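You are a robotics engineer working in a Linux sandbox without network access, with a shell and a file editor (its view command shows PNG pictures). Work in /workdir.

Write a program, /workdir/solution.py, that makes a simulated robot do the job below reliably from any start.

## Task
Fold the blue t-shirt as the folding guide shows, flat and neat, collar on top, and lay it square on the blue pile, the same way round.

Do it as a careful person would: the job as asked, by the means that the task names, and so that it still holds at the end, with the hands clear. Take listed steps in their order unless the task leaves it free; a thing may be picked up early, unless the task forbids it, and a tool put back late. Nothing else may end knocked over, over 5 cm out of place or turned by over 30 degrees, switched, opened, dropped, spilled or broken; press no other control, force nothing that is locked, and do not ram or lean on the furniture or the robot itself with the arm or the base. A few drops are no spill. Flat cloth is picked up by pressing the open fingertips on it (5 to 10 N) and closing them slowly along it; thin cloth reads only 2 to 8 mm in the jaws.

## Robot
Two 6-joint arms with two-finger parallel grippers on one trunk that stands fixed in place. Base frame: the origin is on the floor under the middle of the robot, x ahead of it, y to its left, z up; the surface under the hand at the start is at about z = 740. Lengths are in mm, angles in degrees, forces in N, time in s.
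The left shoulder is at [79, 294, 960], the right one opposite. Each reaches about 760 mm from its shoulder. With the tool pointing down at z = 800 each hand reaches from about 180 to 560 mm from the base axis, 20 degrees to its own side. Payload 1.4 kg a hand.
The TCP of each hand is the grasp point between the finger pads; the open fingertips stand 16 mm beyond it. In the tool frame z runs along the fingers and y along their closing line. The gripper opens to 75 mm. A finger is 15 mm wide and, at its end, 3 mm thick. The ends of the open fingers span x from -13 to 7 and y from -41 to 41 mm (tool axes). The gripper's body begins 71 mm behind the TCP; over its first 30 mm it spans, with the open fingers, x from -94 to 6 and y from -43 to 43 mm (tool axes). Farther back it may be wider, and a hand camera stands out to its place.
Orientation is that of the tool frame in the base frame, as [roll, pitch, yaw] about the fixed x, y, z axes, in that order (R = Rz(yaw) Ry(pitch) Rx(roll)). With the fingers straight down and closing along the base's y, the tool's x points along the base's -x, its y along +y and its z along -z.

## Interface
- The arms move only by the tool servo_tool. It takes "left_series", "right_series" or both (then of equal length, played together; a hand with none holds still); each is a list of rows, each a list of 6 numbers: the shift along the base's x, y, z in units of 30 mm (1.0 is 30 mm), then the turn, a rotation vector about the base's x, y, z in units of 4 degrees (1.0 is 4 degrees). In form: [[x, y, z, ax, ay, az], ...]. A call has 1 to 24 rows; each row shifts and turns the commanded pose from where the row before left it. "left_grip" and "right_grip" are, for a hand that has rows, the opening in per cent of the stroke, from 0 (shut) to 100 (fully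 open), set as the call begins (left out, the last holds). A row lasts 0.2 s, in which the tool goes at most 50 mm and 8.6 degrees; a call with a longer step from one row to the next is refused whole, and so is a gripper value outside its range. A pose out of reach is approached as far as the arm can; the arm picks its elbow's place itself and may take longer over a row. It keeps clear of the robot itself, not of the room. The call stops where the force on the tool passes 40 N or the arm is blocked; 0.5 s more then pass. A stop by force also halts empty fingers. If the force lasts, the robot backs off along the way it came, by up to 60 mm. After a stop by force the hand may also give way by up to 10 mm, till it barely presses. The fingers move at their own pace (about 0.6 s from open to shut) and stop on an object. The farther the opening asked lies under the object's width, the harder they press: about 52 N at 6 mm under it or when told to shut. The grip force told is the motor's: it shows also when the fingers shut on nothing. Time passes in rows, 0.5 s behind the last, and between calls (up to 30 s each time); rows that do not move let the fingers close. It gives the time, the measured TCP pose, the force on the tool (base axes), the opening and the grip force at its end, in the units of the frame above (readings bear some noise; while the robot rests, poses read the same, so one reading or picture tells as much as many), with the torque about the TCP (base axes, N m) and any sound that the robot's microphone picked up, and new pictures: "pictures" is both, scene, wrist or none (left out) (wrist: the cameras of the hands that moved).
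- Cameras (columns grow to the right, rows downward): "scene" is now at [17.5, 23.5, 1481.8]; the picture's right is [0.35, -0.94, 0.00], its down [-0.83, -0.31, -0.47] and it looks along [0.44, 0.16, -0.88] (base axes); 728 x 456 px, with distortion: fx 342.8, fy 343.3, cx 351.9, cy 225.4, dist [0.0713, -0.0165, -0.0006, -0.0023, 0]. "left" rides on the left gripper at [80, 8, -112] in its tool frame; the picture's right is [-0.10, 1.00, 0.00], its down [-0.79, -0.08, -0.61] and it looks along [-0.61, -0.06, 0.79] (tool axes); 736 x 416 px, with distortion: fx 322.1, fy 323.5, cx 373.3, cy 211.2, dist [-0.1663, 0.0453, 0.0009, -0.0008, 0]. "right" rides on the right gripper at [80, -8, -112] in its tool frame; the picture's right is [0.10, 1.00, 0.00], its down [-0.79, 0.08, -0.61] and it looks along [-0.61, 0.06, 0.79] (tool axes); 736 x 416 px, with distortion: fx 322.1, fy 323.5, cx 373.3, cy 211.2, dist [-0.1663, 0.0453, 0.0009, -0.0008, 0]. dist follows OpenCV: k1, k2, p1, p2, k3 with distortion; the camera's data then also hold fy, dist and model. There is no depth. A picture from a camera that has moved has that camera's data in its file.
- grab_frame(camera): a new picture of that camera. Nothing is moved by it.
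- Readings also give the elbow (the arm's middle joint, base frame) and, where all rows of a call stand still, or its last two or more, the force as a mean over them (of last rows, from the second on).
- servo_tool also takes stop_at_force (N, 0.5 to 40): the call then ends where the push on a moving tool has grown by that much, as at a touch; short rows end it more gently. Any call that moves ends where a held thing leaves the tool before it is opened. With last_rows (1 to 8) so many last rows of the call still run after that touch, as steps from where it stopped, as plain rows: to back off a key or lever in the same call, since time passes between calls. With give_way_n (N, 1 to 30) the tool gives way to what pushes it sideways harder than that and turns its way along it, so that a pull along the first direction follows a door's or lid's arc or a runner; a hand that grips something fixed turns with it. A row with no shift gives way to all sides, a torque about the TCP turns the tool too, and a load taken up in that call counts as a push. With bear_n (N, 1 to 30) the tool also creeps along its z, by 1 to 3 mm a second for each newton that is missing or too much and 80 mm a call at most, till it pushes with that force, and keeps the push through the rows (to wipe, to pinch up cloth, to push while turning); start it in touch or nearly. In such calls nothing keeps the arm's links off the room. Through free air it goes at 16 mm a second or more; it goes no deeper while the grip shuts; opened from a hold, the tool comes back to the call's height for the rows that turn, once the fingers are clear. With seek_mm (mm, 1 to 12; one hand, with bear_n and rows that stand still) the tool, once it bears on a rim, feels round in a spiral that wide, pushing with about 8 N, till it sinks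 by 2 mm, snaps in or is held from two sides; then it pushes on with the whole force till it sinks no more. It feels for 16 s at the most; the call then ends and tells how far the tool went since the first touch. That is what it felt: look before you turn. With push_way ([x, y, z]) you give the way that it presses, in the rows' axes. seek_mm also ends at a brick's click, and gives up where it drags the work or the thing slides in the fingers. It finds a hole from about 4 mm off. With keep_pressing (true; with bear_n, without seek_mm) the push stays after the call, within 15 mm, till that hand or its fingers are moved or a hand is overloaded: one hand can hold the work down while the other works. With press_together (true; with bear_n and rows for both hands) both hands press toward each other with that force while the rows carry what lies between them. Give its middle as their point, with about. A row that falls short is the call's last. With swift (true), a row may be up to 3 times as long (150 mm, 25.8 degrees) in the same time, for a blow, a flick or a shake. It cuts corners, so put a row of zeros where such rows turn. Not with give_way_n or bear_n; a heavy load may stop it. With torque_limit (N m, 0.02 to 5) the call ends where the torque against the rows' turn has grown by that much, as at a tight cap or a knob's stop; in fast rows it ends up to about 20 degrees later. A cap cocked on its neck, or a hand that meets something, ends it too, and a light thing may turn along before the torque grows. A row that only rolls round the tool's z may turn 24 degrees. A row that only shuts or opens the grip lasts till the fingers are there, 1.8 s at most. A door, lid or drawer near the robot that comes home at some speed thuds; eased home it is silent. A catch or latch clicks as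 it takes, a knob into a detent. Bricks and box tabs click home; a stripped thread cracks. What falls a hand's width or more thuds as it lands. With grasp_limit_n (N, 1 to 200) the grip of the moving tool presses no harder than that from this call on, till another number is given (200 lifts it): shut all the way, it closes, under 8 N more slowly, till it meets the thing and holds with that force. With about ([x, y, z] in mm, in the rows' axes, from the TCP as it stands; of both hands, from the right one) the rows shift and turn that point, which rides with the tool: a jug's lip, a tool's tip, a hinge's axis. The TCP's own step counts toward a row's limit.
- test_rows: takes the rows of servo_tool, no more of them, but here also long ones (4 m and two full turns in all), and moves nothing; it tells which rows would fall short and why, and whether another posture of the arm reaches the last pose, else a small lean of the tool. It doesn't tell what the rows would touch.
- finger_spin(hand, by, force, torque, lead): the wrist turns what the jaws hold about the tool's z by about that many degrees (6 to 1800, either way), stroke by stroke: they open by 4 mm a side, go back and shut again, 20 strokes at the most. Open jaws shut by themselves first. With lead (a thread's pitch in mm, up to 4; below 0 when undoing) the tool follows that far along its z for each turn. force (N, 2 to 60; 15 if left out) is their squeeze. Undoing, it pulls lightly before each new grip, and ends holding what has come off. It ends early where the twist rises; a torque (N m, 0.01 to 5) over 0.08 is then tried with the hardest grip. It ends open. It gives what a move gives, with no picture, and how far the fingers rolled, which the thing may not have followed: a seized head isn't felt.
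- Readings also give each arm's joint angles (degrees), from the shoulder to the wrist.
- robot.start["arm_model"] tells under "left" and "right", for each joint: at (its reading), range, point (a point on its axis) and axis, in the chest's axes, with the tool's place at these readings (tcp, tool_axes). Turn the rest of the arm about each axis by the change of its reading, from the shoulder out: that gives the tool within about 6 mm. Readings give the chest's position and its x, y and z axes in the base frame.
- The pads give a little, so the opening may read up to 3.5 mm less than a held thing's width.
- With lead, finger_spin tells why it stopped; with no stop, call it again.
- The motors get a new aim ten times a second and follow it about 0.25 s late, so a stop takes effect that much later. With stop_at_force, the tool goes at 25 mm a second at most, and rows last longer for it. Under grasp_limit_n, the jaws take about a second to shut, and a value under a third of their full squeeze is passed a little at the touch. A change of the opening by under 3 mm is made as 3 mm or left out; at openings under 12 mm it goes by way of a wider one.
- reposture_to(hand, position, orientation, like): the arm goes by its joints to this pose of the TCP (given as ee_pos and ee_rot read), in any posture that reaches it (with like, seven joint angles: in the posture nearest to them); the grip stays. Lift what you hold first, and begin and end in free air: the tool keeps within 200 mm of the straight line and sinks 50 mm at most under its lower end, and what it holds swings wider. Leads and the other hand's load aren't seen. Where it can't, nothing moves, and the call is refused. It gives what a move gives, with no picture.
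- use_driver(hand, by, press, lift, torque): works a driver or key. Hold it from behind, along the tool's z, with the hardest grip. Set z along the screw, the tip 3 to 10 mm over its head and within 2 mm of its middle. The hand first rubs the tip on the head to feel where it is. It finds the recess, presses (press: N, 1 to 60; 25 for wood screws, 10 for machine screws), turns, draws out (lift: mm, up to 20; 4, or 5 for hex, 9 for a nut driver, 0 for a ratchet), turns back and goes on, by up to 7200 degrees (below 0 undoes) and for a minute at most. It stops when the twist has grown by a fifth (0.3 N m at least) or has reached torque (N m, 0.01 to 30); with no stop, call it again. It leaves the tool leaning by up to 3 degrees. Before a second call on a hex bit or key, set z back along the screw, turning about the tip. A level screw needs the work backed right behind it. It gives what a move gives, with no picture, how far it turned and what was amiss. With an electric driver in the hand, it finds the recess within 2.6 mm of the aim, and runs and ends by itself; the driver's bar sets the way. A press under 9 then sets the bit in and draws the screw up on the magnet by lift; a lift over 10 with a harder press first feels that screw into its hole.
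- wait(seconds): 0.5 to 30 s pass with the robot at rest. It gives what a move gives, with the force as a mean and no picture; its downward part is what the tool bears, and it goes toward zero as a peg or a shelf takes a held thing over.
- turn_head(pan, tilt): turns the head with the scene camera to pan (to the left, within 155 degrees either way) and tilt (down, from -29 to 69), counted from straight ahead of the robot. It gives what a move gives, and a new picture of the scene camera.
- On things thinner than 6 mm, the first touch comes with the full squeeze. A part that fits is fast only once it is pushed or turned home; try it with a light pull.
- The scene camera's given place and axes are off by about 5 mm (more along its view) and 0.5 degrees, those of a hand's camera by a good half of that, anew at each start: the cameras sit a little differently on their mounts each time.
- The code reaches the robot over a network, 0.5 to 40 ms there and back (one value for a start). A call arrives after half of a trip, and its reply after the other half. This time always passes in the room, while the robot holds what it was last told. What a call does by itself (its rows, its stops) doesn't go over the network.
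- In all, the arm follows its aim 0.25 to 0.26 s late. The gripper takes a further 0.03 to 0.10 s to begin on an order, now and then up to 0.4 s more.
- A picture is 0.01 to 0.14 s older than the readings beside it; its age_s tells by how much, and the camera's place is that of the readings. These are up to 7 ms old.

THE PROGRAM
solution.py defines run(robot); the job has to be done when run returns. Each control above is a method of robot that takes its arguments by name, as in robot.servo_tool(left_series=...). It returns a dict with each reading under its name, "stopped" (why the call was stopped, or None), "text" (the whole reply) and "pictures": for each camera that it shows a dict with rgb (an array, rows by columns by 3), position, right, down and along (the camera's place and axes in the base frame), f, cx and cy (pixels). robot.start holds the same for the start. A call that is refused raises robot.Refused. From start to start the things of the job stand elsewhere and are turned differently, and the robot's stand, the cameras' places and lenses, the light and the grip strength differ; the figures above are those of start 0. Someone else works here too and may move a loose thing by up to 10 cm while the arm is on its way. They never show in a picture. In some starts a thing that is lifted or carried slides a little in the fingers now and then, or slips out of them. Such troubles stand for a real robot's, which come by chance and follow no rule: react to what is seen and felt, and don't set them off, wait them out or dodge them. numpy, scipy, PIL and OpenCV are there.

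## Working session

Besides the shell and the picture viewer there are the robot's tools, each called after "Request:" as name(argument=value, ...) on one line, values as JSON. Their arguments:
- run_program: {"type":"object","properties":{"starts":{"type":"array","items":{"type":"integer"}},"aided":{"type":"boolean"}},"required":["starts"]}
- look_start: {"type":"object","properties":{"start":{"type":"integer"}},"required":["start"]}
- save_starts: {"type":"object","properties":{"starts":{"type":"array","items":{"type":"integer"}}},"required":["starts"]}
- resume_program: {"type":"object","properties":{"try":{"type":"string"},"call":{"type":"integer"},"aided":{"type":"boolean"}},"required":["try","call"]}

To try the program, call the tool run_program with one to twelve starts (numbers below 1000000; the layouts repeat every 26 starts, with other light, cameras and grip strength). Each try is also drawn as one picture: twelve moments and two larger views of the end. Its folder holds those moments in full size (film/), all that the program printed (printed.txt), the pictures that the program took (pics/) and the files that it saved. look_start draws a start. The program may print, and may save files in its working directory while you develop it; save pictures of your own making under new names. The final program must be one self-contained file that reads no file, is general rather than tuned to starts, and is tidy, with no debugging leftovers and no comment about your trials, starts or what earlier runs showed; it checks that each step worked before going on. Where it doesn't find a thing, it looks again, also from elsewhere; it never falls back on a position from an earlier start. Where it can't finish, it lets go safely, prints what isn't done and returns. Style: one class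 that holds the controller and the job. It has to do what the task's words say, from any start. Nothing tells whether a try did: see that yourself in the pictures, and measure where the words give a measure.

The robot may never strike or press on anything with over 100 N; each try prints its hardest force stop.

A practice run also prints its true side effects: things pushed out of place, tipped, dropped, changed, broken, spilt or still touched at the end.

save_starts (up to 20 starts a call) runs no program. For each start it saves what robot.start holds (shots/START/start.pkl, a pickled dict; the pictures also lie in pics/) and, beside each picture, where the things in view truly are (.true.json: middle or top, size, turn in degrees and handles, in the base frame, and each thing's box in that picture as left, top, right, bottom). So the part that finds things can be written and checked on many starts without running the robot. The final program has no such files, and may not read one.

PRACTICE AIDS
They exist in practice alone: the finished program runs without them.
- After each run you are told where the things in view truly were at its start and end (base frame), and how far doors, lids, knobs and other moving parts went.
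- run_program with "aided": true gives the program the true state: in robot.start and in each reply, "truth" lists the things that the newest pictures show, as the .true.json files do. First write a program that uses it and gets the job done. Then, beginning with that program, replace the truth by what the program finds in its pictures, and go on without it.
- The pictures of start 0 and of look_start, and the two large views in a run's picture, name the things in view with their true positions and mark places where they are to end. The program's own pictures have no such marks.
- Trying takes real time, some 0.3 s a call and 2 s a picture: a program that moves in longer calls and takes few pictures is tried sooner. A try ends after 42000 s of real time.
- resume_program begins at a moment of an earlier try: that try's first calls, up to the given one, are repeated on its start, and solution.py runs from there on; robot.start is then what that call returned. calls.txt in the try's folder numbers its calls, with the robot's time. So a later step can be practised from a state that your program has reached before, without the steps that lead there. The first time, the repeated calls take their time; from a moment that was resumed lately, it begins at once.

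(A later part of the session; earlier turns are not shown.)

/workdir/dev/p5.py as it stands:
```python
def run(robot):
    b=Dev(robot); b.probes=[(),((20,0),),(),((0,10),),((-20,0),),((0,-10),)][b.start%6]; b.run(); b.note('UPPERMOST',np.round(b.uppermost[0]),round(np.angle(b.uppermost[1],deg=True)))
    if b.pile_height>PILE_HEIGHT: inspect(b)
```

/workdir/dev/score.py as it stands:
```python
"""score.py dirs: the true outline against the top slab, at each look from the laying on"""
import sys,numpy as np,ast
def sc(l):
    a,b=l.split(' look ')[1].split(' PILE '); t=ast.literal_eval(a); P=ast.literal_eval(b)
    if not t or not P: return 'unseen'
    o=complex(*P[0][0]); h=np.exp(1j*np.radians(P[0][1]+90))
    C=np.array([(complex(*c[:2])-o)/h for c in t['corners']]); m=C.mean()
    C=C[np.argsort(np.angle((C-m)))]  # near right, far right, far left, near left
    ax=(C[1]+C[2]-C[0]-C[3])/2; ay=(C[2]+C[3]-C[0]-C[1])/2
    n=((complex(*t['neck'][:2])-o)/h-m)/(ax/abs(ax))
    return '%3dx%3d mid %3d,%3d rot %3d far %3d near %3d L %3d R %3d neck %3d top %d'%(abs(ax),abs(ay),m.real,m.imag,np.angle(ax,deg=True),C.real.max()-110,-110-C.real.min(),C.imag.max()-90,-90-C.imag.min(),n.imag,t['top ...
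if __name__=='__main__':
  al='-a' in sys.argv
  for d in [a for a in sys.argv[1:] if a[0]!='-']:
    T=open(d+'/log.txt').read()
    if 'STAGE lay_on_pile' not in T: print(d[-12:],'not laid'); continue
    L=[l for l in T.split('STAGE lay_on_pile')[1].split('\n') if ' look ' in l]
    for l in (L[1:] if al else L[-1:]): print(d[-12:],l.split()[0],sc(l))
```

```bash
cd /workdir; cat > dev/all.sh <<'E'
cd /workdir; set -- runs/$1_*; python dev/rep.py /tmp/a.png $1 $2 $3 $4; [ -n "$5" ] && python dev/rep.py /tmp/b.png $5 $6 $7 $8; [ -n "$9" ] && python dev/rep.py /tmp/c.png $9 ${10} ${11} ${12}
for d in "$@"; do echo ${d##*start} $(grep -E "MISS|UPPERMOST|PROBE" $d/log.txt | sed 's/pile .*MISS//; s/\.//g'); done; python dev/score.py "$@"; grep -E "stopped|short|thud" $(for d in "$@"; do echo $d/log.txt; done) | cut -c14-250
E
bash dev/all.sh 069
```

```text
758 [29 -4 -5] UPPERMOST (18-39j) -18
761 PROBE 0 -10 [ 15 -14 -8] [17 -8 -7] [20 8 -3] UPPERMOST (15-7j) -3
763 PROBE 20 0 [21 46 1] [21 40 1] [19 4 0] UPPERMOST (15-7j) -9
764 [8 6 1] UPPERMOST (14+4j) -2
766 PROBE -20 0 [17 16 10] [19 35 5] [13 8 4] UPPERMOST (4+7j) 6
767 UPPERMOST 0j 0
769 UPPERMOST 0j 0
770 UPPERMOST 0j 0
774 [19 0 -8] [17 0 1] UPPERMOST (13+3j) 0
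775 PROBE 20 0 [18 10 2] [ 16 -12 1] UPPERMOST (17-10j) -8
777 PROBE 0 10 [25 14 8] [ 20 -10 3] UPPERMOST (24-10j) 3
778 PROBE -20 0 [ 18 -11 -6] [18 -5 -3] UPPERMOST (16-4j) 0
069_start758 152 189x168 mid   2,-19 rot  -7 far   1 near  -6 L -17 R  27 neck -26 top 840
069_start761 149 193x183 mid  -8,  3 rot   0 far -21 near  -2 L  12 R   4 neck  -8 top 842
069_start763 157 200x184 mid -15,  6 rot  -1 far -19 near  12 L  17 R  10 neck  -6 top 839
069_start764 152 197x170 mid  -5,  6 rot   0 far -13 near  -1 L   4 R -10 neck  11 top 837
069_start766 149 202x183 mid -24, -1 rot   2 far -31 near  22 L  17 R  10 neck  14 top 837
069_start767 not laid
069_start769 not laid
069_start770 not laid
069_start774 140 196x177 mid  -7,  0 rot  -1 far -18 near  -4 L   3 R   6 neck   6 top 837
069_start775 149 210x187 mid  -5, -9 rot  -1 far  -2 near   5 L  -4 R  17 neck   4 top 836
069_start777 144 212x176 mid  -5, -4 rot   1 far  -3 near   3 L   2 R   5 neck  -3 top 847
069_start778 142 205x171 mid -21,  2 rot  -2 far -18 near  18 L   7 R  10 neck   0 top 844
t770/log.txt:147 shift_pile r t 194.8 [ 294.8 -315.9  780.2] off [ 3.3  2.7 16.5] F [1.2, 0.5, -1.0] cop - w 74.4 stopped in row 19 (right hand): the force on the tool passed its limit at 59 N (the readings are from after th 
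t770/log.txt:150 shift_pile r t 202.4 [ 286.1 -364.9  789.5] off [-5.2 22.9 25.8] F [1.4, -0.2, 1.0] cop - w 74.4 stopped in row 11 (right hand): the force on the tool passed its limit at 48 N (the readings are from after th 
t770/log.txt:153 shift_pile r t 208.9 [ 329.4 -555.7  797.3] off [ 1.1  0.3 33.6] F [-1.9, 0.3, 4.4] cop 46 w 74.4 stopped in row 11 (right hand): the force on the tool passed its limit at 43 N (the readings are from after th 
t770/log.txt:156 shift_pile r t 215.2 [ 326.8 -550.4  797.9] off [-1.8  1.3 34.2] F [-1.7, -0.8, 4.6] cop 36 w 74.4 stopped in row 11 (right hand): the force on the tool passed its limit at 45 N (the readings are from after th 
t770/log.txt:159 shift_pile r t 221.7 [ 329.7 -545.3  797.4] off [-0.5  1.6 33.7] F [-0.7, 1.0, 4.5] cop 41 w 74.3 stopped in row 11 (right hand): the force on the tool passed its limit at 46 N (the readings are from after th 
t770/log.txt:163 shift_pile r t 230.4 [ 292.7 -286.2  777.7] off [ 1.  -0.1 14. ] F [1.2, 0.9, -0.8] cop - w 74.4 stopped in row 19 (right hand): the force on the tool passed its limit at 46 N (the readings are from after th 
t770/log.txt:166 shift_pile r t 239.6 [ 292.2 -284.3  778.9] off [ 1.   2.1 15.2] F [0.4, -0.4, 0.1] cop - w 74.4 stopped in row 19 (right hand): the force on the tool passed its limit at 40 N (the readings are from after th 
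t770/log.txt:169 shift_pile r t 248.6 [ 291.4 -286.1  778.9] off [ 0.2  0.8 15.2] F [0.3, -0.3, -1.8] cop - w 74.4 stopped in row 19 (right hand): the force on the tool passed its limit at 52 N (the readings are from after th 
t774/log.txt:131 lay_on_pile l t 201.4 [231.1 -96.4 839. ] off [ 18.6  -9.4 -12.8] F [-0.4, 1.1, -0.1] cop - w 32.4 stopped in row 1 (right hand): the arm was blocked (arm near the robot's body); the commanded pose is now the  
t774/log.txt:131 lay_on_pile r t 201.4 [ 197.8 -254.8  833.6] off [ 11.6  -2.7 -18.1] F [-0.6, 0.5, -0.1] cop - w 32.4 stopped in row 1 (right hand): the arm was blocked (arm near the robot's body); the commanded pose is now the  
```

```bash
cd /workdir/dev; ls; wc -l core.py acts.py devtail.py p4.py p5.py; cat mk.sh; cat p4.py
```

```text
acts.py
acts_old.py
acts_v2.py
acts_v3.py
acts_v4.py
acts_v5.py
all.sh
bot2.py
core.py
core_v3.py
core_v4.py
core_v5.py
crop.py
devtail.py
dry.py
dry2.py
e1.py
e10.py
e11.py
e12.py
e13.py
e14.py
e15.py
e16.py
e17.py
e18.py
e19.py
e2.py
e20.py
e21.py
e22.py
e23.py
e24.py
e25.py
e26.py
e27.py
e28.py
e29.py
e3.py
e4.py
e5.py
e6.py
e7.py
e8.py
e9.py
ed.py
fake.py
fin.py
g2.py
gd.py
hem.py
kin.py
lay.py
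lay.sh
lib.py
mk.sh
mont.py
neck.py
p1.py
p2.py
p3.py
p4.py
p5.py
pinches.py
pk.py
rep.py
score.py
see.py
seq.py
sheet.py
slv.py
stack.py
strips.py
t1.py
t2.py
tops.py
topv.py
vis.py
zoom.py
  377 core.py
  497 acts.py
   71 devtail.py
    3 p4.py
    3 p5.py
  951 total
cd /workdir/dev; cat core.py acts.py devtail.py "$@" > ../solution.py
def run(robot):
    b=Dev(robot); b.run(); b.note('UPPERMOST',np.round(b.uppermost[0]),round(np.angle(b.uppermost[1],deg=True)))
    if b.pile_height>PILE_HEIGHT: inspect(b)
```

```bash
cd /workdir/dev; cat core.py
```

```text
"""Folds the blue t-shirt as the guide shows and lays it on the blue pile.

Points on the table are complex numbers x + iy (mm). A frame is a pair (origin, heading): in the shirt's frame the real
part runs from the hem to the collar and the imaginary part to the left. Heights count from the table.
"""
from types import SimpleNamespace

import cv2
import numpy as np
from scipy.optimize import least_squares
from scipy.spatial import cKDTree
from scipy.spatial.transform import Rotation

TABLE = 740.0
FINGERTIP = 16.0                                    # beyond the TCP
NEAREST = 208.0                                     # the least x at which a hand works clear of the robot's base
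HEM_X = 212.0                                       # the least x at which the hem can be taken
HANDS = ('left', 'right')
SIDE = {'left': 1, 'right': -1}
SHOULDER = {'left': 60 + 300j, 'right': 60 - 300j}
JOINTS = [0, 1, 3, 4, 5, 6]                         # the third of the seven readings is no joint
CAMERA = np.array([80, 0, -112])                    # the parts of a hand that stand out most, in the tool's frame
WRIST = np.array([-44, 0, -130])

# The left half of the spread shirt, from the hem's corner round the sleeve to the middle of the collar.
BODY = [165j, 261 + 165j, 250 + 204j, 333 + 256j, 342 + 253j, 394 + 166j]
COLLAR = [429 + 78j, 444 + 54j, 433 + 28j, 430]
# The left half of a folded shirt, from its middle.
FOLDED = [-115, -113 + 80j, -100 + 89j, 84 + 89j, 104 + 51j, 93 + 26j, 90]
PILE_HEIGHT = 60.0
PACKET = 222 + 182j                                 # the folded shirt's length and width
HEM_CREASE, SLEEVE_CREASE = 83, 91                  # the aims for the side folds, from the shirt's middle line
PRINT_LEAD = 20                                     # how much nearer to the collar its print lies than on the pile
HEM_END = 395                                       # the aim for the hem, from where it lay


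class Failed(Exception):
    """A step that could not be done."""


def turn(degrees):
    return np.exp(1j * np.radians(degrees))


def unit(z):
    return z / abs(z)


def out_of(frame, points):
    return frame[0] + frame[1] * points


def into(frame, points):
    return (points - frame[0]) / frame[1]


def xy(points):
    return np.stack([np.real(points), np.imag(points)], -1)


def lifted(points, height):
    return np.stack(np.broadcast_arrays(np.real(points), np.imag(points), TABLE + height), -1)


def ring(left, right):
    return np.r_[left, np.conj(right)[::-1]]


def along(polygon, step=1.0):
    """Points all round a closed polygon."""
    return np.concatenate([np.linspace(a, b, max(1, int(abs(b - a) / step)), endpoint=False)
                           for a, b in zip(polygon, np.roll(polygon, -1))])


def disc(radius):
    return cv2.getStructuringElement(cv2.MORPH_ELLIPSE, (2 * int(round(radius)) + 1,) * 2)


def pose(tip, height, heading, lean=0j):
    """The TCP's pose with the fingertips at a place. The fingers close across the heading; lean tells where to and by
    how many degrees they point away from straight down."""
    rotation = (Rotation.from_rotvec([np.imag(lean), -np.real(lean), 0], degrees=True)
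                * Rotation.from_rotvec([0, 0, np.angle(heading)])).as_matrix() @ np.diag([-1.0, 1.0, -1.0])
    return lifted(tip, height) - FINGERTIP * rotation[:, 2], rotation


def parts(position, rotation):
    """The tip, height, heading and lean of a pose."""
    tip, fingers = position + FINGERTIP * rotation[:, 2], rotation[:, 2]
    lean = np.degrees(np.arctan2(np.hypot(*fingers[:2]), -fingers[2])) * np.exp(1j * np.arctan2(fingers[1], fingers[0]))
    roll = pose(0j, 0, 1, lean)[1].T @ rotation
    return complex(*tip[:2]), tip[2] - TABLE, complex(roll[0, 0], -roll[1, 0]), lean


class ShirtFolder:
    def __init__(self, robot):
        self.robot = robot
        self.state = robot.start
        self.offset = {hand: np.zeros(3) for hand in HANDS}     # a hand's reading less its place as the head sees it
        self.aim = {hand: self.measured(hand) for hand in HANDS}
        self.arms = {hand: {key: np.array(value) for key, value in robot.start['arm_model'][hand].items()}
                     for hand in HANDS}
        self.chest = np.array([0.0, 0.0, robot.start['chest position'][2]])
        self.scene = self.shirt = self.packet = self.pile = None
        self.home = None                            # the pile's own place, once it has been moved
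        self.pile_height = PILE_HEIGHT
        self.uppermost = 0j, 1                      # the frame of the pile's uppermost shirt in the pile's frame
        self.halves = {1: BODY, -1: BODY}           # each half's outline; None while it is being folded

    # ---- the arms' geometry ----

    def forward(self, hand, angles):
        """The tool's position and rotation, and a point on and the direction of each joint's axis."""
        arm = self.arms[hand]
        rotation, shift, points, axes = np.eye(3), self.chest - self.offset[hand], [], []
        turns = Rotation.from_rotvec(arm['axis'][JOINTS] * (angles - arm['at'][JOINTS])[:, None], degrees=True)
        for point, axis, step in zip(arm['point'][JOINTS], arm['axis'][JOINTS], turns.as_matrix()):
            points.append(rotation @ point + shift)
            axes.append(rotation @ axis)
            shift = shift + rotation @ (point - step @ point)
            rotation = rotation @ step
        return rotation @ arm['tcp'] + shift, rotation @ arm['tool_axes'].T, np.array(points), np.array(axes)

    def solve(self, hand, poses):
        """The joint angles at the last of these poses, or None if one of them is out of easy reach."""
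        low, high = self.arms[hand]['range'][JOINTS].T + np.array([[3], [-3]])
        low[2] = 20
        bearing = np.angle(complex(*poses[0][0][:2]) - SHOULDER[hand], deg=True)
        angles = np.array([-SIDE[hand] * bearing, 40, 100, 40, 90, 0])
        for position, rotation in poses:
            for _ in range(25):
                p, r, points, axes = self.forward(hand, angles)
                error = np.r_[position - p, 200 * Rotation.from_matrix(rotation @ r.T).as_rotvec()]
                if np.linalg.norm(error) < 0.5:
                    break
                jacobian = np.vstack([np.cross(axes, p - points).T, 200 * axes.T])
                step = np.degrees(np.linalg.solve(jacobian.T @ jacobian + 100 * np.eye(6), jacobian.T @ error))
                angles = np.clip(angles + step * min(1, 25 / np.abs(step).max()), low, high)
            else:
                return None
        return angles

    def swing(self, hand, start, goal, steps=4):
        """Poses that lead evenly, by the joints, from one pose to another."""
        a, b = self.solve(hand, [start]), self.solve(hand, [goal])
        if a is None or b is None:
            return [goal] * steps
        return [self.forward(hand, a + (b - a) * i / steps)[:2] for i in range(1, steps)] + [goal]

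    def easy(self, hand, tip, height, heading, lean=0j):
        """That pose, leaning away from the shoulder as much more as its reach asks for."""
        outward = unit(tip - SHOULDER[hand])
        for extra in range(0, 81, 5):
            if self.solve(hand, [pose(tip + 10 * outward, height, heading, lean + extra * outward)]) is not None:
                return pose(tip, height, heading, lean + extra * outward)
        raise Failed('a place is out of the %s hand\'s reach' % hand)

    # ---- motion ----

    def measured(self, hand):
        return (self.state[hand + '_ee_pos'] - self.offset[hand],
                Rotation.from_euler('xyz', self.state[hand + '_ee_rot'], degrees=True).as_matrix())

    def correct(self, hand, error):
        self.offset[hand] = self.offset[hand] + error
        self.aim[hand] = self.aim[hand][0] - error, self.aim[hand][1]

    def holds(self, hands, least=0.9):
        return all(least < self.state[hand + '_gripper_width'] < 20 for hand in hands)

    def shifted(self, hand, shift=0j, rise=0):
        return self.aim[hand][0] + np.r_[xy(shift), rise], self.aim[hand][1]

    def move(self, paths, speed=245, rest=0, opening=None, pictures='none', **options):
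        """Leads the hands through their poses together. Tells whether they got to the end."""
        rows, aim = {hand: [] for hand in paths}, dict(self.aim)
        for goals in zip(*paths.values()):
            steps = [np.r_[p - aim[hand][0], Rotation.from_matrix(r @ aim[hand][1].T).as_rotvec(degrees=True)]
                     for hand, (p, r) in zip(paths, goals)]
            seconds = max(max(np.linalg.norm(s[:3]) / speed, np.linalg.norm(s[3:]) / 42) for s in steps)
            count = max(1, int(np.ceil(seconds / 0.2)))
            for hand, step, goal in zip(paths, steps, goals):
                rows[hand] += [list(step / count / [30, 30, 30, 4, 4, 4])] * count
                aim[hand] = goal
        if opening is not None:
            options.update({hand + '_grip': opening / 0.75 for hand in paths})
        rows = {hand + '_series': series + [[0] * 6] * rest for hand, series in rows.items()}
        total = len(next(iter(rows.values())))
        for first in range(0, total, 24):
            self.servo(pictures=pictures if first + 24 >= total else 'none', **options,
                       **{name: series[first:first + 24] for name, series in rows.items()})
            if self.state['stopped'] or 'out of reach' in self.state['text']:
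                self.aim.update({hand: self.measured(hand) for hand in paths})
                return False
        self.aim = aim
        return True

    def servo(self, **arguments):
        self.state = self.robot.servo_tool(**arguments)

    def stay(self, hands, rows, **options):
        return self.move({hand: [self.aim[hand]] for hand in hands}, rest=rows - 1, **options)

    def park(self, hands=HANDS):
        """Takes the hands up and to the sides, out of the head's view of the work."""
        places = {'left': pose(260 + 470j, 194, turn(20)), 'right': pose(200 - 600j, 194, turn(-30))}
        for group in [hands] + [[hand] for hand in hands[::-1]] + [hands]:      # singly, if they are in each other's way
            paths = {}
            for hand in group:
                tip, height, heading, lean = parts(*self.aim[hand])
                up = self.easy(hand, tip, max(height, 130), heading, lean)
                paths[hand] = [up] + self.swing(hand, up, places[hand])
            if self.move(paths) and len(group) == len(hands):
                return
        raise Failed('an arm cannot be taken aside')

    # ---- seeing ----

    @staticmethod
    def project(picture, points):
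        rays = points - picture['position']
        depth = np.maximum(rays @ picture['along'], 1e-3)
        x, y = rays @ picture['right'] / depth, rays @ picture['down'] / depth
        k1, k2, p1, p2, k3 = picture['dist']
        r2 = x * x + y * y
        gain = 1 + r2 * (k1 + r2 * (k2 + r2 * k3))
        column = picture['f'] * (x * gain + 2 * p1 * x * y + p2 * (r2 + 2 * x * x)) + picture['cx']
        row = picture['fy'] * (y * gain + p1 * (r2 + 2 * y * y) + 2 * p2 * x * y) + picture['cy']
        return [np.where(r2 < 3, value, -1e4).astype(np.float32) for value in (column, row)]

    def view(self, picture, height, corner=120 - 760j, size=760 + 1320j, grain=1.5):
        """A picture laid onto a level plane, with masks of blue cloth and bare table and the edge between them."""
        def blueness(image):
            return (image[..., 2] - image[..., 0]) / (image.sum(-1) + 15)

        grid = corner + np.arange(0, size.real, grain)[:, None] + 1j * np.arange(0, size.imag, grain)
        column, row = self.project(picture, lifted(grid, height))
        image = cv2.GaussianBlur(picture['rgb'].astype(np.float32), (0, 0), 0.7)
        counts, levels = np.histogram(blueness(image), np.arange(0.11, 0.4, 0.01))
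        cloth_level = levels[counts.argmax()] + 0.005 if counts.max() > 300 else 0.2
        inside = (column > 1) & (row > 1) & (column < image.shape[1] - 2) & (row < image.shape[0] - 2)
        image = cv2.remap(image, column, row, cv2.INTER_LINEAR)
        blue, light = blueness(image) - cloth_level, image.mean(-1)
        core = cv2.morphologyEx(np.uint8((blue > -0.11) & inside), cv2.MORPH_OPEN, disc(3 / grain))
        table = cv2.morphologyEx(np.uint8((blue < -0.285) & inside & (light > 35)), cv2.MORPH_OPEN, disc(2 / grain))
        cloth = np.uint8(blue > -0.21) & cv2.dilate(core, disc(4 / grain))
        rim = (cloth > cv2.erode(cloth, disc(1))) & (cv2.dilate(table, disc(6 / grain)) > 0)
        return SimpleNamespace(picture=picture, height=height, corner=corner, grain=grain, grid=grid, blue=blue,
                               light=light, cloth=cloth, table=table, edge=grid[rim])

    @staticmethod
    def fill(view, polygon):
        mask = np.zeros(view.cloth.shape, np.uint8)
        return cv2.fillPoly(mask, [np.int32(np.round(xy((polygon - view.corner) / view.grain)[:, ::-1]))], 1)

    @staticmethod
    def sample(view, image, points):
        index = np.float32(xy(np.atleast_2d(points - view.corner) / view.grain))
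        return cv2.remap(np.float32(image), index[..., 1], index[..., 0], cv2.INTER_LINEAR)

    @staticmethod
    def fit(edge, model, frame, reaches=(20, 12, 8, 5)):
        """Moves a frame till its model lies on the edge. Also gives the share of the model that has edge on it."""
        def moved(x):
            return frame[0] + complex(x[0], x[1]), frame[1] * turn(x[2] / 4)

        tree, x = cKDTree(xy(model)), np.zeros(3)
        for reach in reaches:
            near = edge[tree.query(xy(into(moved(x), edge)))[0] < reach]
            if len(near) < 20:
                return frame, 0.0
            x = least_squares(lambda x: np.r_[tree.query(xy(into(moved(x), near)))[0], 0.03 * x], x,
                              loss='soft_l1', f_scale=2, max_nfev=20).x
        return moved(x), np.mean(cKDTree(xy(into(moved(x), edge))).query(xy(model))[0] < 4)

    def search(self, view, outline, known, angles):
        """The frame in which an outline covers cloth best. known tells which places round the outline count."""
        grain, reach = 4 * view.grain, 340
        size, middle = int(reach / grain), complex(outline.real.max() + outline.real.min()) / 2
        image = cv2.copyMakeBorder((np.float32(view.cloth) - view.table)[::4, ::4], *[size] * 4, cv2.BORDER_CONSTANT)
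        steps = np.arange(-size, size + 1) * grain
        best = (-np.inf, None)
        for heading in turn(angles):
            shape = np.zeros((2 * size + 1,) * 2, np.uint8)
            cv2.fillPoly(shape, [np.int32(np.round(xy((outline - middle) * heading / grain)[:, ::-1])) + size], 1)
            weight = (2.0 * shape - cv2.dilate(shape, disc(4))) * known((steps[:, None] + 1j * steps) / heading + middle)
            _, score, _, (j, i) = cv2.minMaxLoc(cv2.matchTemplate(image, np.float32(weight), cv2.TM_CCORR))
            if score > best[0]:
                best = score, (view.corner + grain * complex(i, j) - middle * heading, heading)
        return best[1]

    def find_print(self, view):
        """The frame of a folded shirt that lies face up, from the white words and the yellow bar under them."""
        solid = cv2.morphologyEx(view.cloth, cv2.MORPH_CLOSE, disc(20 / view.grain))
        marks = np.uint8(view.blue < -0.12) & cv2.erode(solid, disc(12 / view.grain))
        count, labels = cv2.connectedComponents(cv2.dilate(marks, disc(10 / view.grain)))
        best = (0, None)
        headings = self.pile[1] * turn(np.arange(-60, 61, 3)) if self.pile else turn(np.arange(-180, 180, 3))
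        for label in range(1, count):
            mark = (labels == label) & (marks > 0)
            points = view.grid[mark]
            if not 900 < len(points) * view.grain ** 2 < 6000:
                continue
            for heading in headings:
                local = into((points.mean(), heading), points)
                bar = local.real < np.percentile(local.real, 1) + 10
                span = np.ptp(local.imag[bar])
                score = bar.sum() * view.grain ** 2 * (view.blue[mark][bar].mean() < view.blue[mark][~bar].mean() + 0.03)
                if 65 < span < 105 and 50 < np.ptp(local.real) < 90 and score > best[0]:
                    best = score, (points[bar], heading)
        if best[1] is None:
            return None
        bar, heading = best[1]
        heading = heading * np.sqrt(unit(-np.sum(((bar - bar.mean()) / heading) ** 2)))
        return bar.mean() + (65 - 5j) * heading, heading

    def pile_mask(self, view):
        """What the pile hides in a view."""
        eye = view.picture['position'] - [0, 0, TABLE]
        foot, outline = complex(*eye[:2]), out_of(self.pile, ring(FOLDED, FOLDED))
        rings = [foot + (outline - foot) * (eye[2] - view.height) / max(eye[2] - height, 10) for height in (0, self.pile_height)]
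        hull = cv2.convexHull(np.float32(xy(np.concatenate(rings))))[:, 0]
        return cv2.dilate(self.fill(view, hull[:, 0] + 1j * hull[:, 1]), disc(14 / view.grain))

    def look(self, height=3):
        """A new view of the table from the head, with the pile blanked out. Tells whether the pile was seen."""
        picture = self.robot.grab_frame(camera='scene')['pictures']['scene']
        seen = self.find_print(self.view(picture, self.pile_height, grain=2))
        if seen:
            self.pile = out_of(seen, into(self.uppermost, 0)), seen[1] / self.uppermost[1]
        view = self.scene = self.view(picture, height)
        if self.pile:
            pile = self.pile_mask(view)
            view.bare = view.cloth & (1 - pile)
            view.edge = view.edge[self.sample(view, pile, view.edge)[0] == 0]
        return seen is not None

    def table_edge(self):
        """The x of the table's near edge."""
        table = (self.scene.table > 0) & (abs(self.scene.grid.imag) < 350)
        return np.percentile(self.scene.grid.real[table & (self.scene.light > 0.7 * np.median(self.scene.light[table]))], 0.5)

    def find_shirt(self):
        """Finds the shirt's frame in the newest view, by those parts of its outline that are known."""
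        def known(points):
            return np.all([(side * points.imag < 60) | (half is not None) for side, half in self.halves.items()], 0)

        outline = ring(*[list(self.halves[side] or [90j]) + COLLAR for side in (1, -1)])
        model = along(outline)
        model, share = model[known(model)], 0
        if self.shirt:
            frame, share = self.fit(self.scene.edge, model, self.shirt)
        if share < 0.7:
            angles = np.angle(self.shirt[1], deg=True) + np.arange(-36, 37, 6) if self.shirt else np.arange(-180, 180, 6)
            other, better = self.fit(self.scene.edge, model, self.search(self.scene, outline, known, angles))
            if better > share:
                frame, share = other, better
        if share > 0.4:
            self.shirt = frame
        return share

    def locate(self, hand, picture, point):
        """Matches a hand's picture with the head's round a point: the shift between them, and how well they agree."""
        def signed(view):
            return np.where(view.cloth, 1.0, -1.0 * cv2.dilate(view.table, disc(3)))

        size, slack = 60, 24
        near = self.view({**picture, 'position': picture['position'] - self.offset[hand]}, self.scene.height,
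                         point - size * (1 + 1j), (2 * size + 0.5) * (1 + 1j), 1)
        bell = np.exp(-0.5 * (np.arange(-size, size + 1) / 30) ** 2)
        patch = np.float32(signed(near) * (1 - self.pile_mask(near)) * np.outer(bell, bell))
        steps = np.arange(-size - slack, size + slack + 1)
        far = self.sample(self.scene, signed(self.scene), point + steps[:, None] + 1j * steps)
        shifts = np.arange(-slack, slack + 1)[:, None] + 1j * np.arange(-slack, slack + 1)
        scores = cv2.matchTemplate(cv2.GaussianBlur(far, (0, 0), 1.5), patch, cv2.TM_CCORR) - 0.5 * abs(shifts) ** 2
        return -shifts.flat[scores.argmax()], scores.max() / max(np.abs(patch).sum(), 500)
```

```bash
cd /workdir/dev; sed -n 1,260p acts.py
```

```text
    def see_shirt(self):
        """Finds the shirt and the pile, with the head turned another way if need be."""
        for pan, tilt in ((15, 55), (-30, 55), (0, 45), (-8, 62)):
            self.look()
            if self.pile and self.find_shirt() > 0.4:
                return
            self.state = self.robot.turn_head(pan=pan, tilt=tilt)
        raise Failed('the shirt or the pile is not to be seen')

    def rim(self, side, first=-30, last=440):
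        """The edge of one half of the shirt, in the shirt's frame and mirrored to the left."""
        points = into(self.shirt, self.scene.edge)
        points = points.real + 1j * side * points.imag
        return points[(points.real > first) & (points.real < last) & (points.imag > 40) & (points.imag < 290)]

    def on_shirt(self, side, point):
        return out_of(self.shirt, complex(point.real, side * point.imag))

    def see_packet(self, heading):
        """Finds the folded shirt on the table: its frame near a heading, its size, and its cloth in that frame."""
        self.look(4)
        count, labels, stats, _ = cv2.connectedComponentsWithStats(cv2.morphologyEx(self.scene.bare, cv2.MORPH_OPEN, disc(3)))
        if count < 2:
            raise Failed('the folded shirt is not to be seen')
        cloth = self.scene.grid[labels == 1 + stats[1:, cv2.CC_STAT_AREA].argmax()]
        (x, y), _, angle = cv2.minAreaRect(np.float32(xy(cloth)))
        frame = complex(x, y), max(turn(angle + np.arange(4) * 90), key=lambda h: (h / heading).real)
        low, high = [complex(*np.percentile(xy(into(frame, cloth)), share, 0)) for share in (3, 97)]
        frame = out_of(frame, (low + high) / 2), frame[1]
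        self.packet = SimpleNamespace(frame=frame, size=(high - low) / 0.94, cloth=into(frame, cloth))

    # ---- handling cloth ----

    def press(self, paths, force, **options):
        """Leads the hands through their poses while they bear down on what is under them."""
        done = self.move(paths, bear_n=force, push_way=[0, 0, -1], **options)
        for hand in paths:
            self.aim[hand] = self.shifted(hand, rise=self.measured(hand)[0][2] - self.aim[hand][0][2] - 4 * done)
        return done

    def touch(self, hands):
        """Lowers the hands, step by step, till they rest on what is under them."""
        for _ in range(16):
            loads = {hand: self.state[hand + '_ft_force'][2] for hand in hands}
            hands = [hand for hand, load in loads.items() if not 5 < load < 15]
            if not hands:
                return True
            self.move({hand: [self.shifted(hand, rise=np.clip((loads[hand] - 10) / 3, -3, 1.5))] for hand in hands})
        return False

    def pinch(self, grips, bite, opening, tilt, thickness=3):
        """Pinches cloth by an edge: one finger pins it, bite away from the edge, and the other one comes in to it,
        kept low by the tilt. grips gives each hand's (edge, outward normal, heading, pitch). Gives the places that
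        are pinned, or None if the cloth is not there as the head saw it."""
        def over(hand, height):
            edge, normal, heading, pitch = grips[hand]
            return pose(edge - normal * (bite - half.real), level + height, heading, pitch * heading - tilt * normal)

        half = opening / 2 * turn(tilt)
        level = max(half.imag + 1, thickness - half.imag)
        if not self.move({hand: self.swing(hand, self.aim[hand], self.easy(hand, *parts(*over(hand, 110)))) + [over(hand, 24)]
                          for hand in grips}, opening=opening, pictures='wrist'):
            return None
        pictures = self.state['pictures']
        lags = {hand: (self.measured(hand)[0] - self.aim[hand][0]) * [0.5, 0.5, 1] for hand in grips}
        for touched in (False, True):               # the felt height of the table sharpens what the pictures tell
            found = {hand: self.locate(hand, pictures[hand], grip[0]) for hand, grip in grips.items()}
            if min(match for _, match in found.values()) < 0.75:
                return None
            for hand, (shift, _) in found.items():
                self.correct(hand, np.r_[xy(shift), 0])
            if touched and max(abs(shift) for shift, _ in found.values()) < 6:
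                break
            paths = {hand: [self.shifted(hand, rise=16), over(hand, 16)] * touched for hand in grips}
            for hand in grips:
                position, rotation = over(hand, 4 if touched else 12)
                paths[hand].append((position - lags[hand], rotation))
            if not (self.move(paths, speed=100) and self.touch(grips)):
                return None
            for hand in grips:
                self.correct(hand, [0, 0, parts(*self.measured(hand))[1] - level])
        places = {hand: parts(*self.measured(hand))[0] - grip[1] * half.real for hand, grip in grips.items()}
        paths = {hand: [self.shifted(hand, heading * 3 * (pitch < 0) - normal * half.real, -0.6 * half.imag)]
                 for hand, (_, normal, heading, pitch) in grips.items()}
        if not self.press(paths, 11, speed=40, opening=0, rest=1, grasp_limit_n=45):
            self.stay(grips, 2, opening=0)
        return places

    def pitch_for(self, hand, place, heading, lean, pitches):
        """The first of these pitches at which a hand reaches a place on the table, if any."""
        beyond = place + 15 * unit(place - SHOULDER[hand])
        for pitch in pitches:
            if self.solve(hand, [pose(beyond, height, heading, lean + pitch * heading) for height in (30, 0)]) is not None:
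                return pitch
        return None

    def let_go(self, hands):
        self.stay(hands, 1, opening=max(22, *[min(75, self.state[hand + '_gripper_width']) for hand in hands]))
        self.move({hand: [self.easy(hand, *parts(*self.shifted(hand, rise=45)))] for hand in hands}, speed=100)
        self.park(hands)

    def slide(self, places, shift, opening):
        """Presses open fingertips on the shirt and draws it along the table."""
        paths = {}
        for hand, place in places.items():
            far = max(place, place + shift, key=lambda point: abs(point - SHOULDER[hand]))
            stance = parts(*self.easy(hand, far, 0, unit(far - SHOULDER[hand])))[2:]
            paths[hand] = self.swing(hand, self.aim[hand], self.easy(hand, place, 70, *stance)) + [pose(place, 11, *stance)]
        if self.move(paths, opening=opening) and self.touch(places):
            self.press({hand: [self.shifted(hand, shift)] for hand in places}, 6, speed=60)
        self.park(list(places))
        self.shirt = self.shirt[0] + 0.7 * shift, self.shirt[1]
        self.see_shirt()

    def hem_x(self):
        return min(self.on_shirt(side, 80j).real + self.offset[hand][0] for hand, side in SIDE.items())

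    def catch(self):
        """A place on the foot of what stands on the tips of the collar, if anything does."""
        other = cv2.morphologyEx(1 - (self.scene.table | self.scene.cloth), cv2.MORPH_OPEN, disc(8))
        other = into(self.shirt, self.scene.grid[other > 0])
        other = other[(abs(other.real - 460) < 60) & (abs(other.imag) < 200)]
        if abs(other.real + 1j * abs(other.imag) - COLLAR[1]).min(initial=np.inf) > 4.5:
            return None
        return out_of(self.shirt, other[(other.real + abs(other.imag - other.imag.mean())).argmin()])

    def free_collar(self):
        """Holds the shirt down and eases the guide off its collar, which would drag it along."""
        foot = self.catch()
        for depth in (24, 36):
            if self.catch() is None:
                return
            pusher, holder = sorted(HANDS, key=lambda hand: abs(foot - SHOULDER[hand]))
            hold = [self.easy(holder, self.on_shirt(SIDE[holder], 55 + 45j), height, self.shirt[1]) for height in (70, 11)]
            height, *stance = self.low(pusher, foot + depth, 20, unit(foot - SHOULDER[pusher]), 0j)
            push = [pose(foot + 0.3 * (height - 20) + step, height, *stance) for step in (-20, depth, -20)]
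            above = self.easy(pusher, foot - 20, height + 40, *stance)
            if (self.move({holder: self.swing(holder, self.aim[holder], hold[0]) + hold[1:]}, opening=75) and self.touch([holder])
                    and self.move({pusher: self.swing(pusher, self.aim[pusher], above)}, opening=60)):
                self.move({pusher: push}, speed=60)
            self.park([pusher])
            self.park([holder])
            self.see_shirt()

    def make_room(self, places, opening, slack):
        """Draws the shirt away, by places near its shoulders, if its hem lies too near the robot's base."""
        for allowed in (slack, 7):
            short = HEM_X - self.hem_x()
            if short <= allowed:
                return
            points = [out_of(self.shirt, place) for place in places]
            hands = HANDS if len(points) == 2 else [HANDS[int(points[0].imag < 0)]]
            self.slide(dict(zip(hands, points)), short + 5, opening)

    def draw_near(self):
        """Draws the spread shirt nearer, by places near its hem, if it lies far."""
        spare = self.hem_x() - max(HEM_X + 25, self.table_edge() + 25)
        if spare > 25:
            self.slide({hand: self.on_shirt(side, 50 + 115j) for hand, side in SIDE.items()}, -spare, 50)

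    # ---- sides and sleeves in ----

    def low(self, hand, tip, height, heading, lean):
        """A pose just over the cloth, leaning as its reach asks for and high enough for the hand's camera."""
        lean = parts(*self.easy(hand, tip, 50, heading, lean))[3]
        return max(height, 40 - pose(tip, 0, heading, lean)[1][2] @ CAMERA), heading, lean

    def turn_in(self, hand, edge, normal, goal, goal_normal, grip, height, back=0):
        """Takes the cloth by an edge and carries that edge over to a goal, like a page. Tells whether it got there."""
        place = edge - normal * (grip[0] - grip[1] / 2)
        heading, last = [1j * n * np.sign((1j * n).real) for n in (normal, goal_normal)]
        pitch = self.pitch_for(hand, place, heading, -grip[2] * normal, (np.interp(place.real, [200, 290], [-18, 0]), 0, 10, 20, 30, 36, 42))
        places = None if pitch is None else self.pinch({hand: (edge, normal, heading, pitch)}, *grip)
        if places is None or not self.holds([hand]):
            return False
        start = places[hand]
        end = out_of((goal, goal_normal), np.conj(into((edge, normal), start)))
        drop, _, lean = self.low(hand, end + 15 * goal_normal, height, last, min(pitch, 0) * last - back * goal_normal)
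        way = (end - start) / self.shirt[1]
        path = [self.easy(hand, start + self.shirt[1] * complex(way.real * min(1, 3 * share), way.imag * (0.35 * (1 - np.cos(np.pi * share)) + 0.3 * share)),
                          0.4 * abs(way) * np.sin(np.pi * share) + drop * share,
                          heading * (last / heading) ** share, pitch * heading * (1 - share) + lean * share)
                for share in np.arange(1, 11) / 10]
        return self.move({hand: path}, speed=200) and self.holds([hand], 0.5)

    def draw(self, hand, shift):
        tip, *stance = parts(*self.shifted(hand, shift))
        self.move({hand: [pose(tip, *self.low(hand, tip, *stance))]}, speed=120)

    def lay_off(self, hand, shift):
        """Lets an edge go and brushes it down."""
        self.stay([hand], 1, opening=22)
        self.draw(hand, shift)

    def fold_corner(self, side):
        hand = HANDS[side < 0]
        for bite, opening, tilt in ((26, 36, 3), (28, 42, 7), (35, 30, 0), (32, 48, 4), (44, 40, 2), (0, 0, 0)):
            corner = max(self.rim(side, -30, 90), key=lambda point: point.imag - 0.4 * point.real, default=0j)
            if corner.imag < 118 and self.halves[side] is None:
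                return
            if not opening:
                raise Failed('the hem\'s corner cannot be folded in')
            outward = 1j * side * self.shirt[1]
            tab = max(16, NEAREST - self.on_shirt(side, 165j).real, NEAREST - self.on_shirt(side, 30j).real)
            edge = self.on_shirt(side, corner + 6 - 4j if corner.real > 20 and corner.imag < 158 else tab + 165j)
            gap = abs(along(out_of(self.pile, ring(FOLDED, FOLDED))) - edge).min()
            grip = max(bite, opening + 34 - gap), opening, tilt
            if self.turn_in(hand, edge, outward, self.on_shirt(side, tab + 1j * (2 * HEM_CREASE - 165)), -outward, grip, 24, 10):
                self.lay_off(hand, -15 * outward)
            self.let_go([hand])
            self.halves[side] = None
            self.see_shirt()

    def find_cuff(self, side):
        """A point on the cuff near its outer end, and the cuff's direction, in the terms of rim."""
        rim, cuff = self.rim(side, 170, 400), unit(BODY[2] - BODY[3])
        tip = max(rim, key=lambda point: point.imag + 0.15 * point.real, default=0j)
        gap = abs(rim - tip)
        hem = rim[(gap > 18) & (gap < 80) & (rim.real < tip.real - 0.5 * gap)]
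        if len(hem) < 10:
            return BODY[3] + 31 * cuff, cuff
        run = cuff * np.sqrt(unit(np.sum(((hem - hem.mean()) / cuff) ** 2)))
        return hem.mean() + run * (((tip - hem.mean()) / run).real + 35), run

    def fold_sleeve(self, side):
        hand, cuff = HANDS[side < 0], unit(BODY[2] - BODY[3])
        for grip in ((16, 28, 0), (18, 30, 0), (24, 38, 6), (35, 30, 0)):
            edge, run = self.find_cuff(side)
            goal = np.conj(BODY[3] + 35 * cuff) + 2j * (SLEEVE_CREASE + 14)
            origin, inward = self.shirt[0], -1j * side * self.shirt[1]
            skew = turn(np.interp(abs(self.on_shirt(side, edge) - SHOULDER[hand]), [520, 620], [0, -45]))
            if self.turn_in(hand, self.on_shirt(side, edge), self.on_shirt(side, -1j * run * skew) - origin, self.on_shirt(side, goal),
                            self.on_shirt(side, np.conj(-1j * cuff * skew)) - origin, grip, 34 - 7 * side):
                self.look()
                widths = [point.imag + 0.08 * (400 - point.real) for point in self.rim(side, 190, 410) if point.imag < 140]
                slack = 2 * (np.percentile(widths, 70) - SLEEVE_CREASE) if len(widths) > 10 else 30
                self.draw(hand, np.clip(slack, 14, 50) * inward)
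                self.lay_off(hand, 15 * inward)
            self.let_go([hand])
            self.see_shirt()
            if np.sum(self.rim(side, 170, 400).imag > 170) < 15:
                return
        raise Failed('a sleeve cannot be folded in')

    def fold_side(self, side):
        self.fold_corner(side)
        self.fold_sleeve(side)
        self.fold_corner(side)                      # in case it fell back
        rim = self.rim(side, 20, 400)
        slope, width = np.polyfit(rim.real, rim.imag, 1) if len(rim) > 50 else (0, SLEEVE_CREASE)
        self.halves[side] = [1j * width, 420 + 1j * (width + 420 * slope)]

    # ---- hem up to the collar ----

    def take_end(self, left, right, end, grip, least):
        """Pinches the near (-1) or far (1) end of the cloth at two places. Gives their middle and half their distance."""
        across, grips = unit(left - right), {}
        normal = -1j * end * across
        for (hand, side), edge in zip(SIDE.items(), (left, right)):
            pitch = self.pitch_for(hand, edge - normal * (grip[0] - grip[1] / 2), -side * across, -grip[2] * normal,
```

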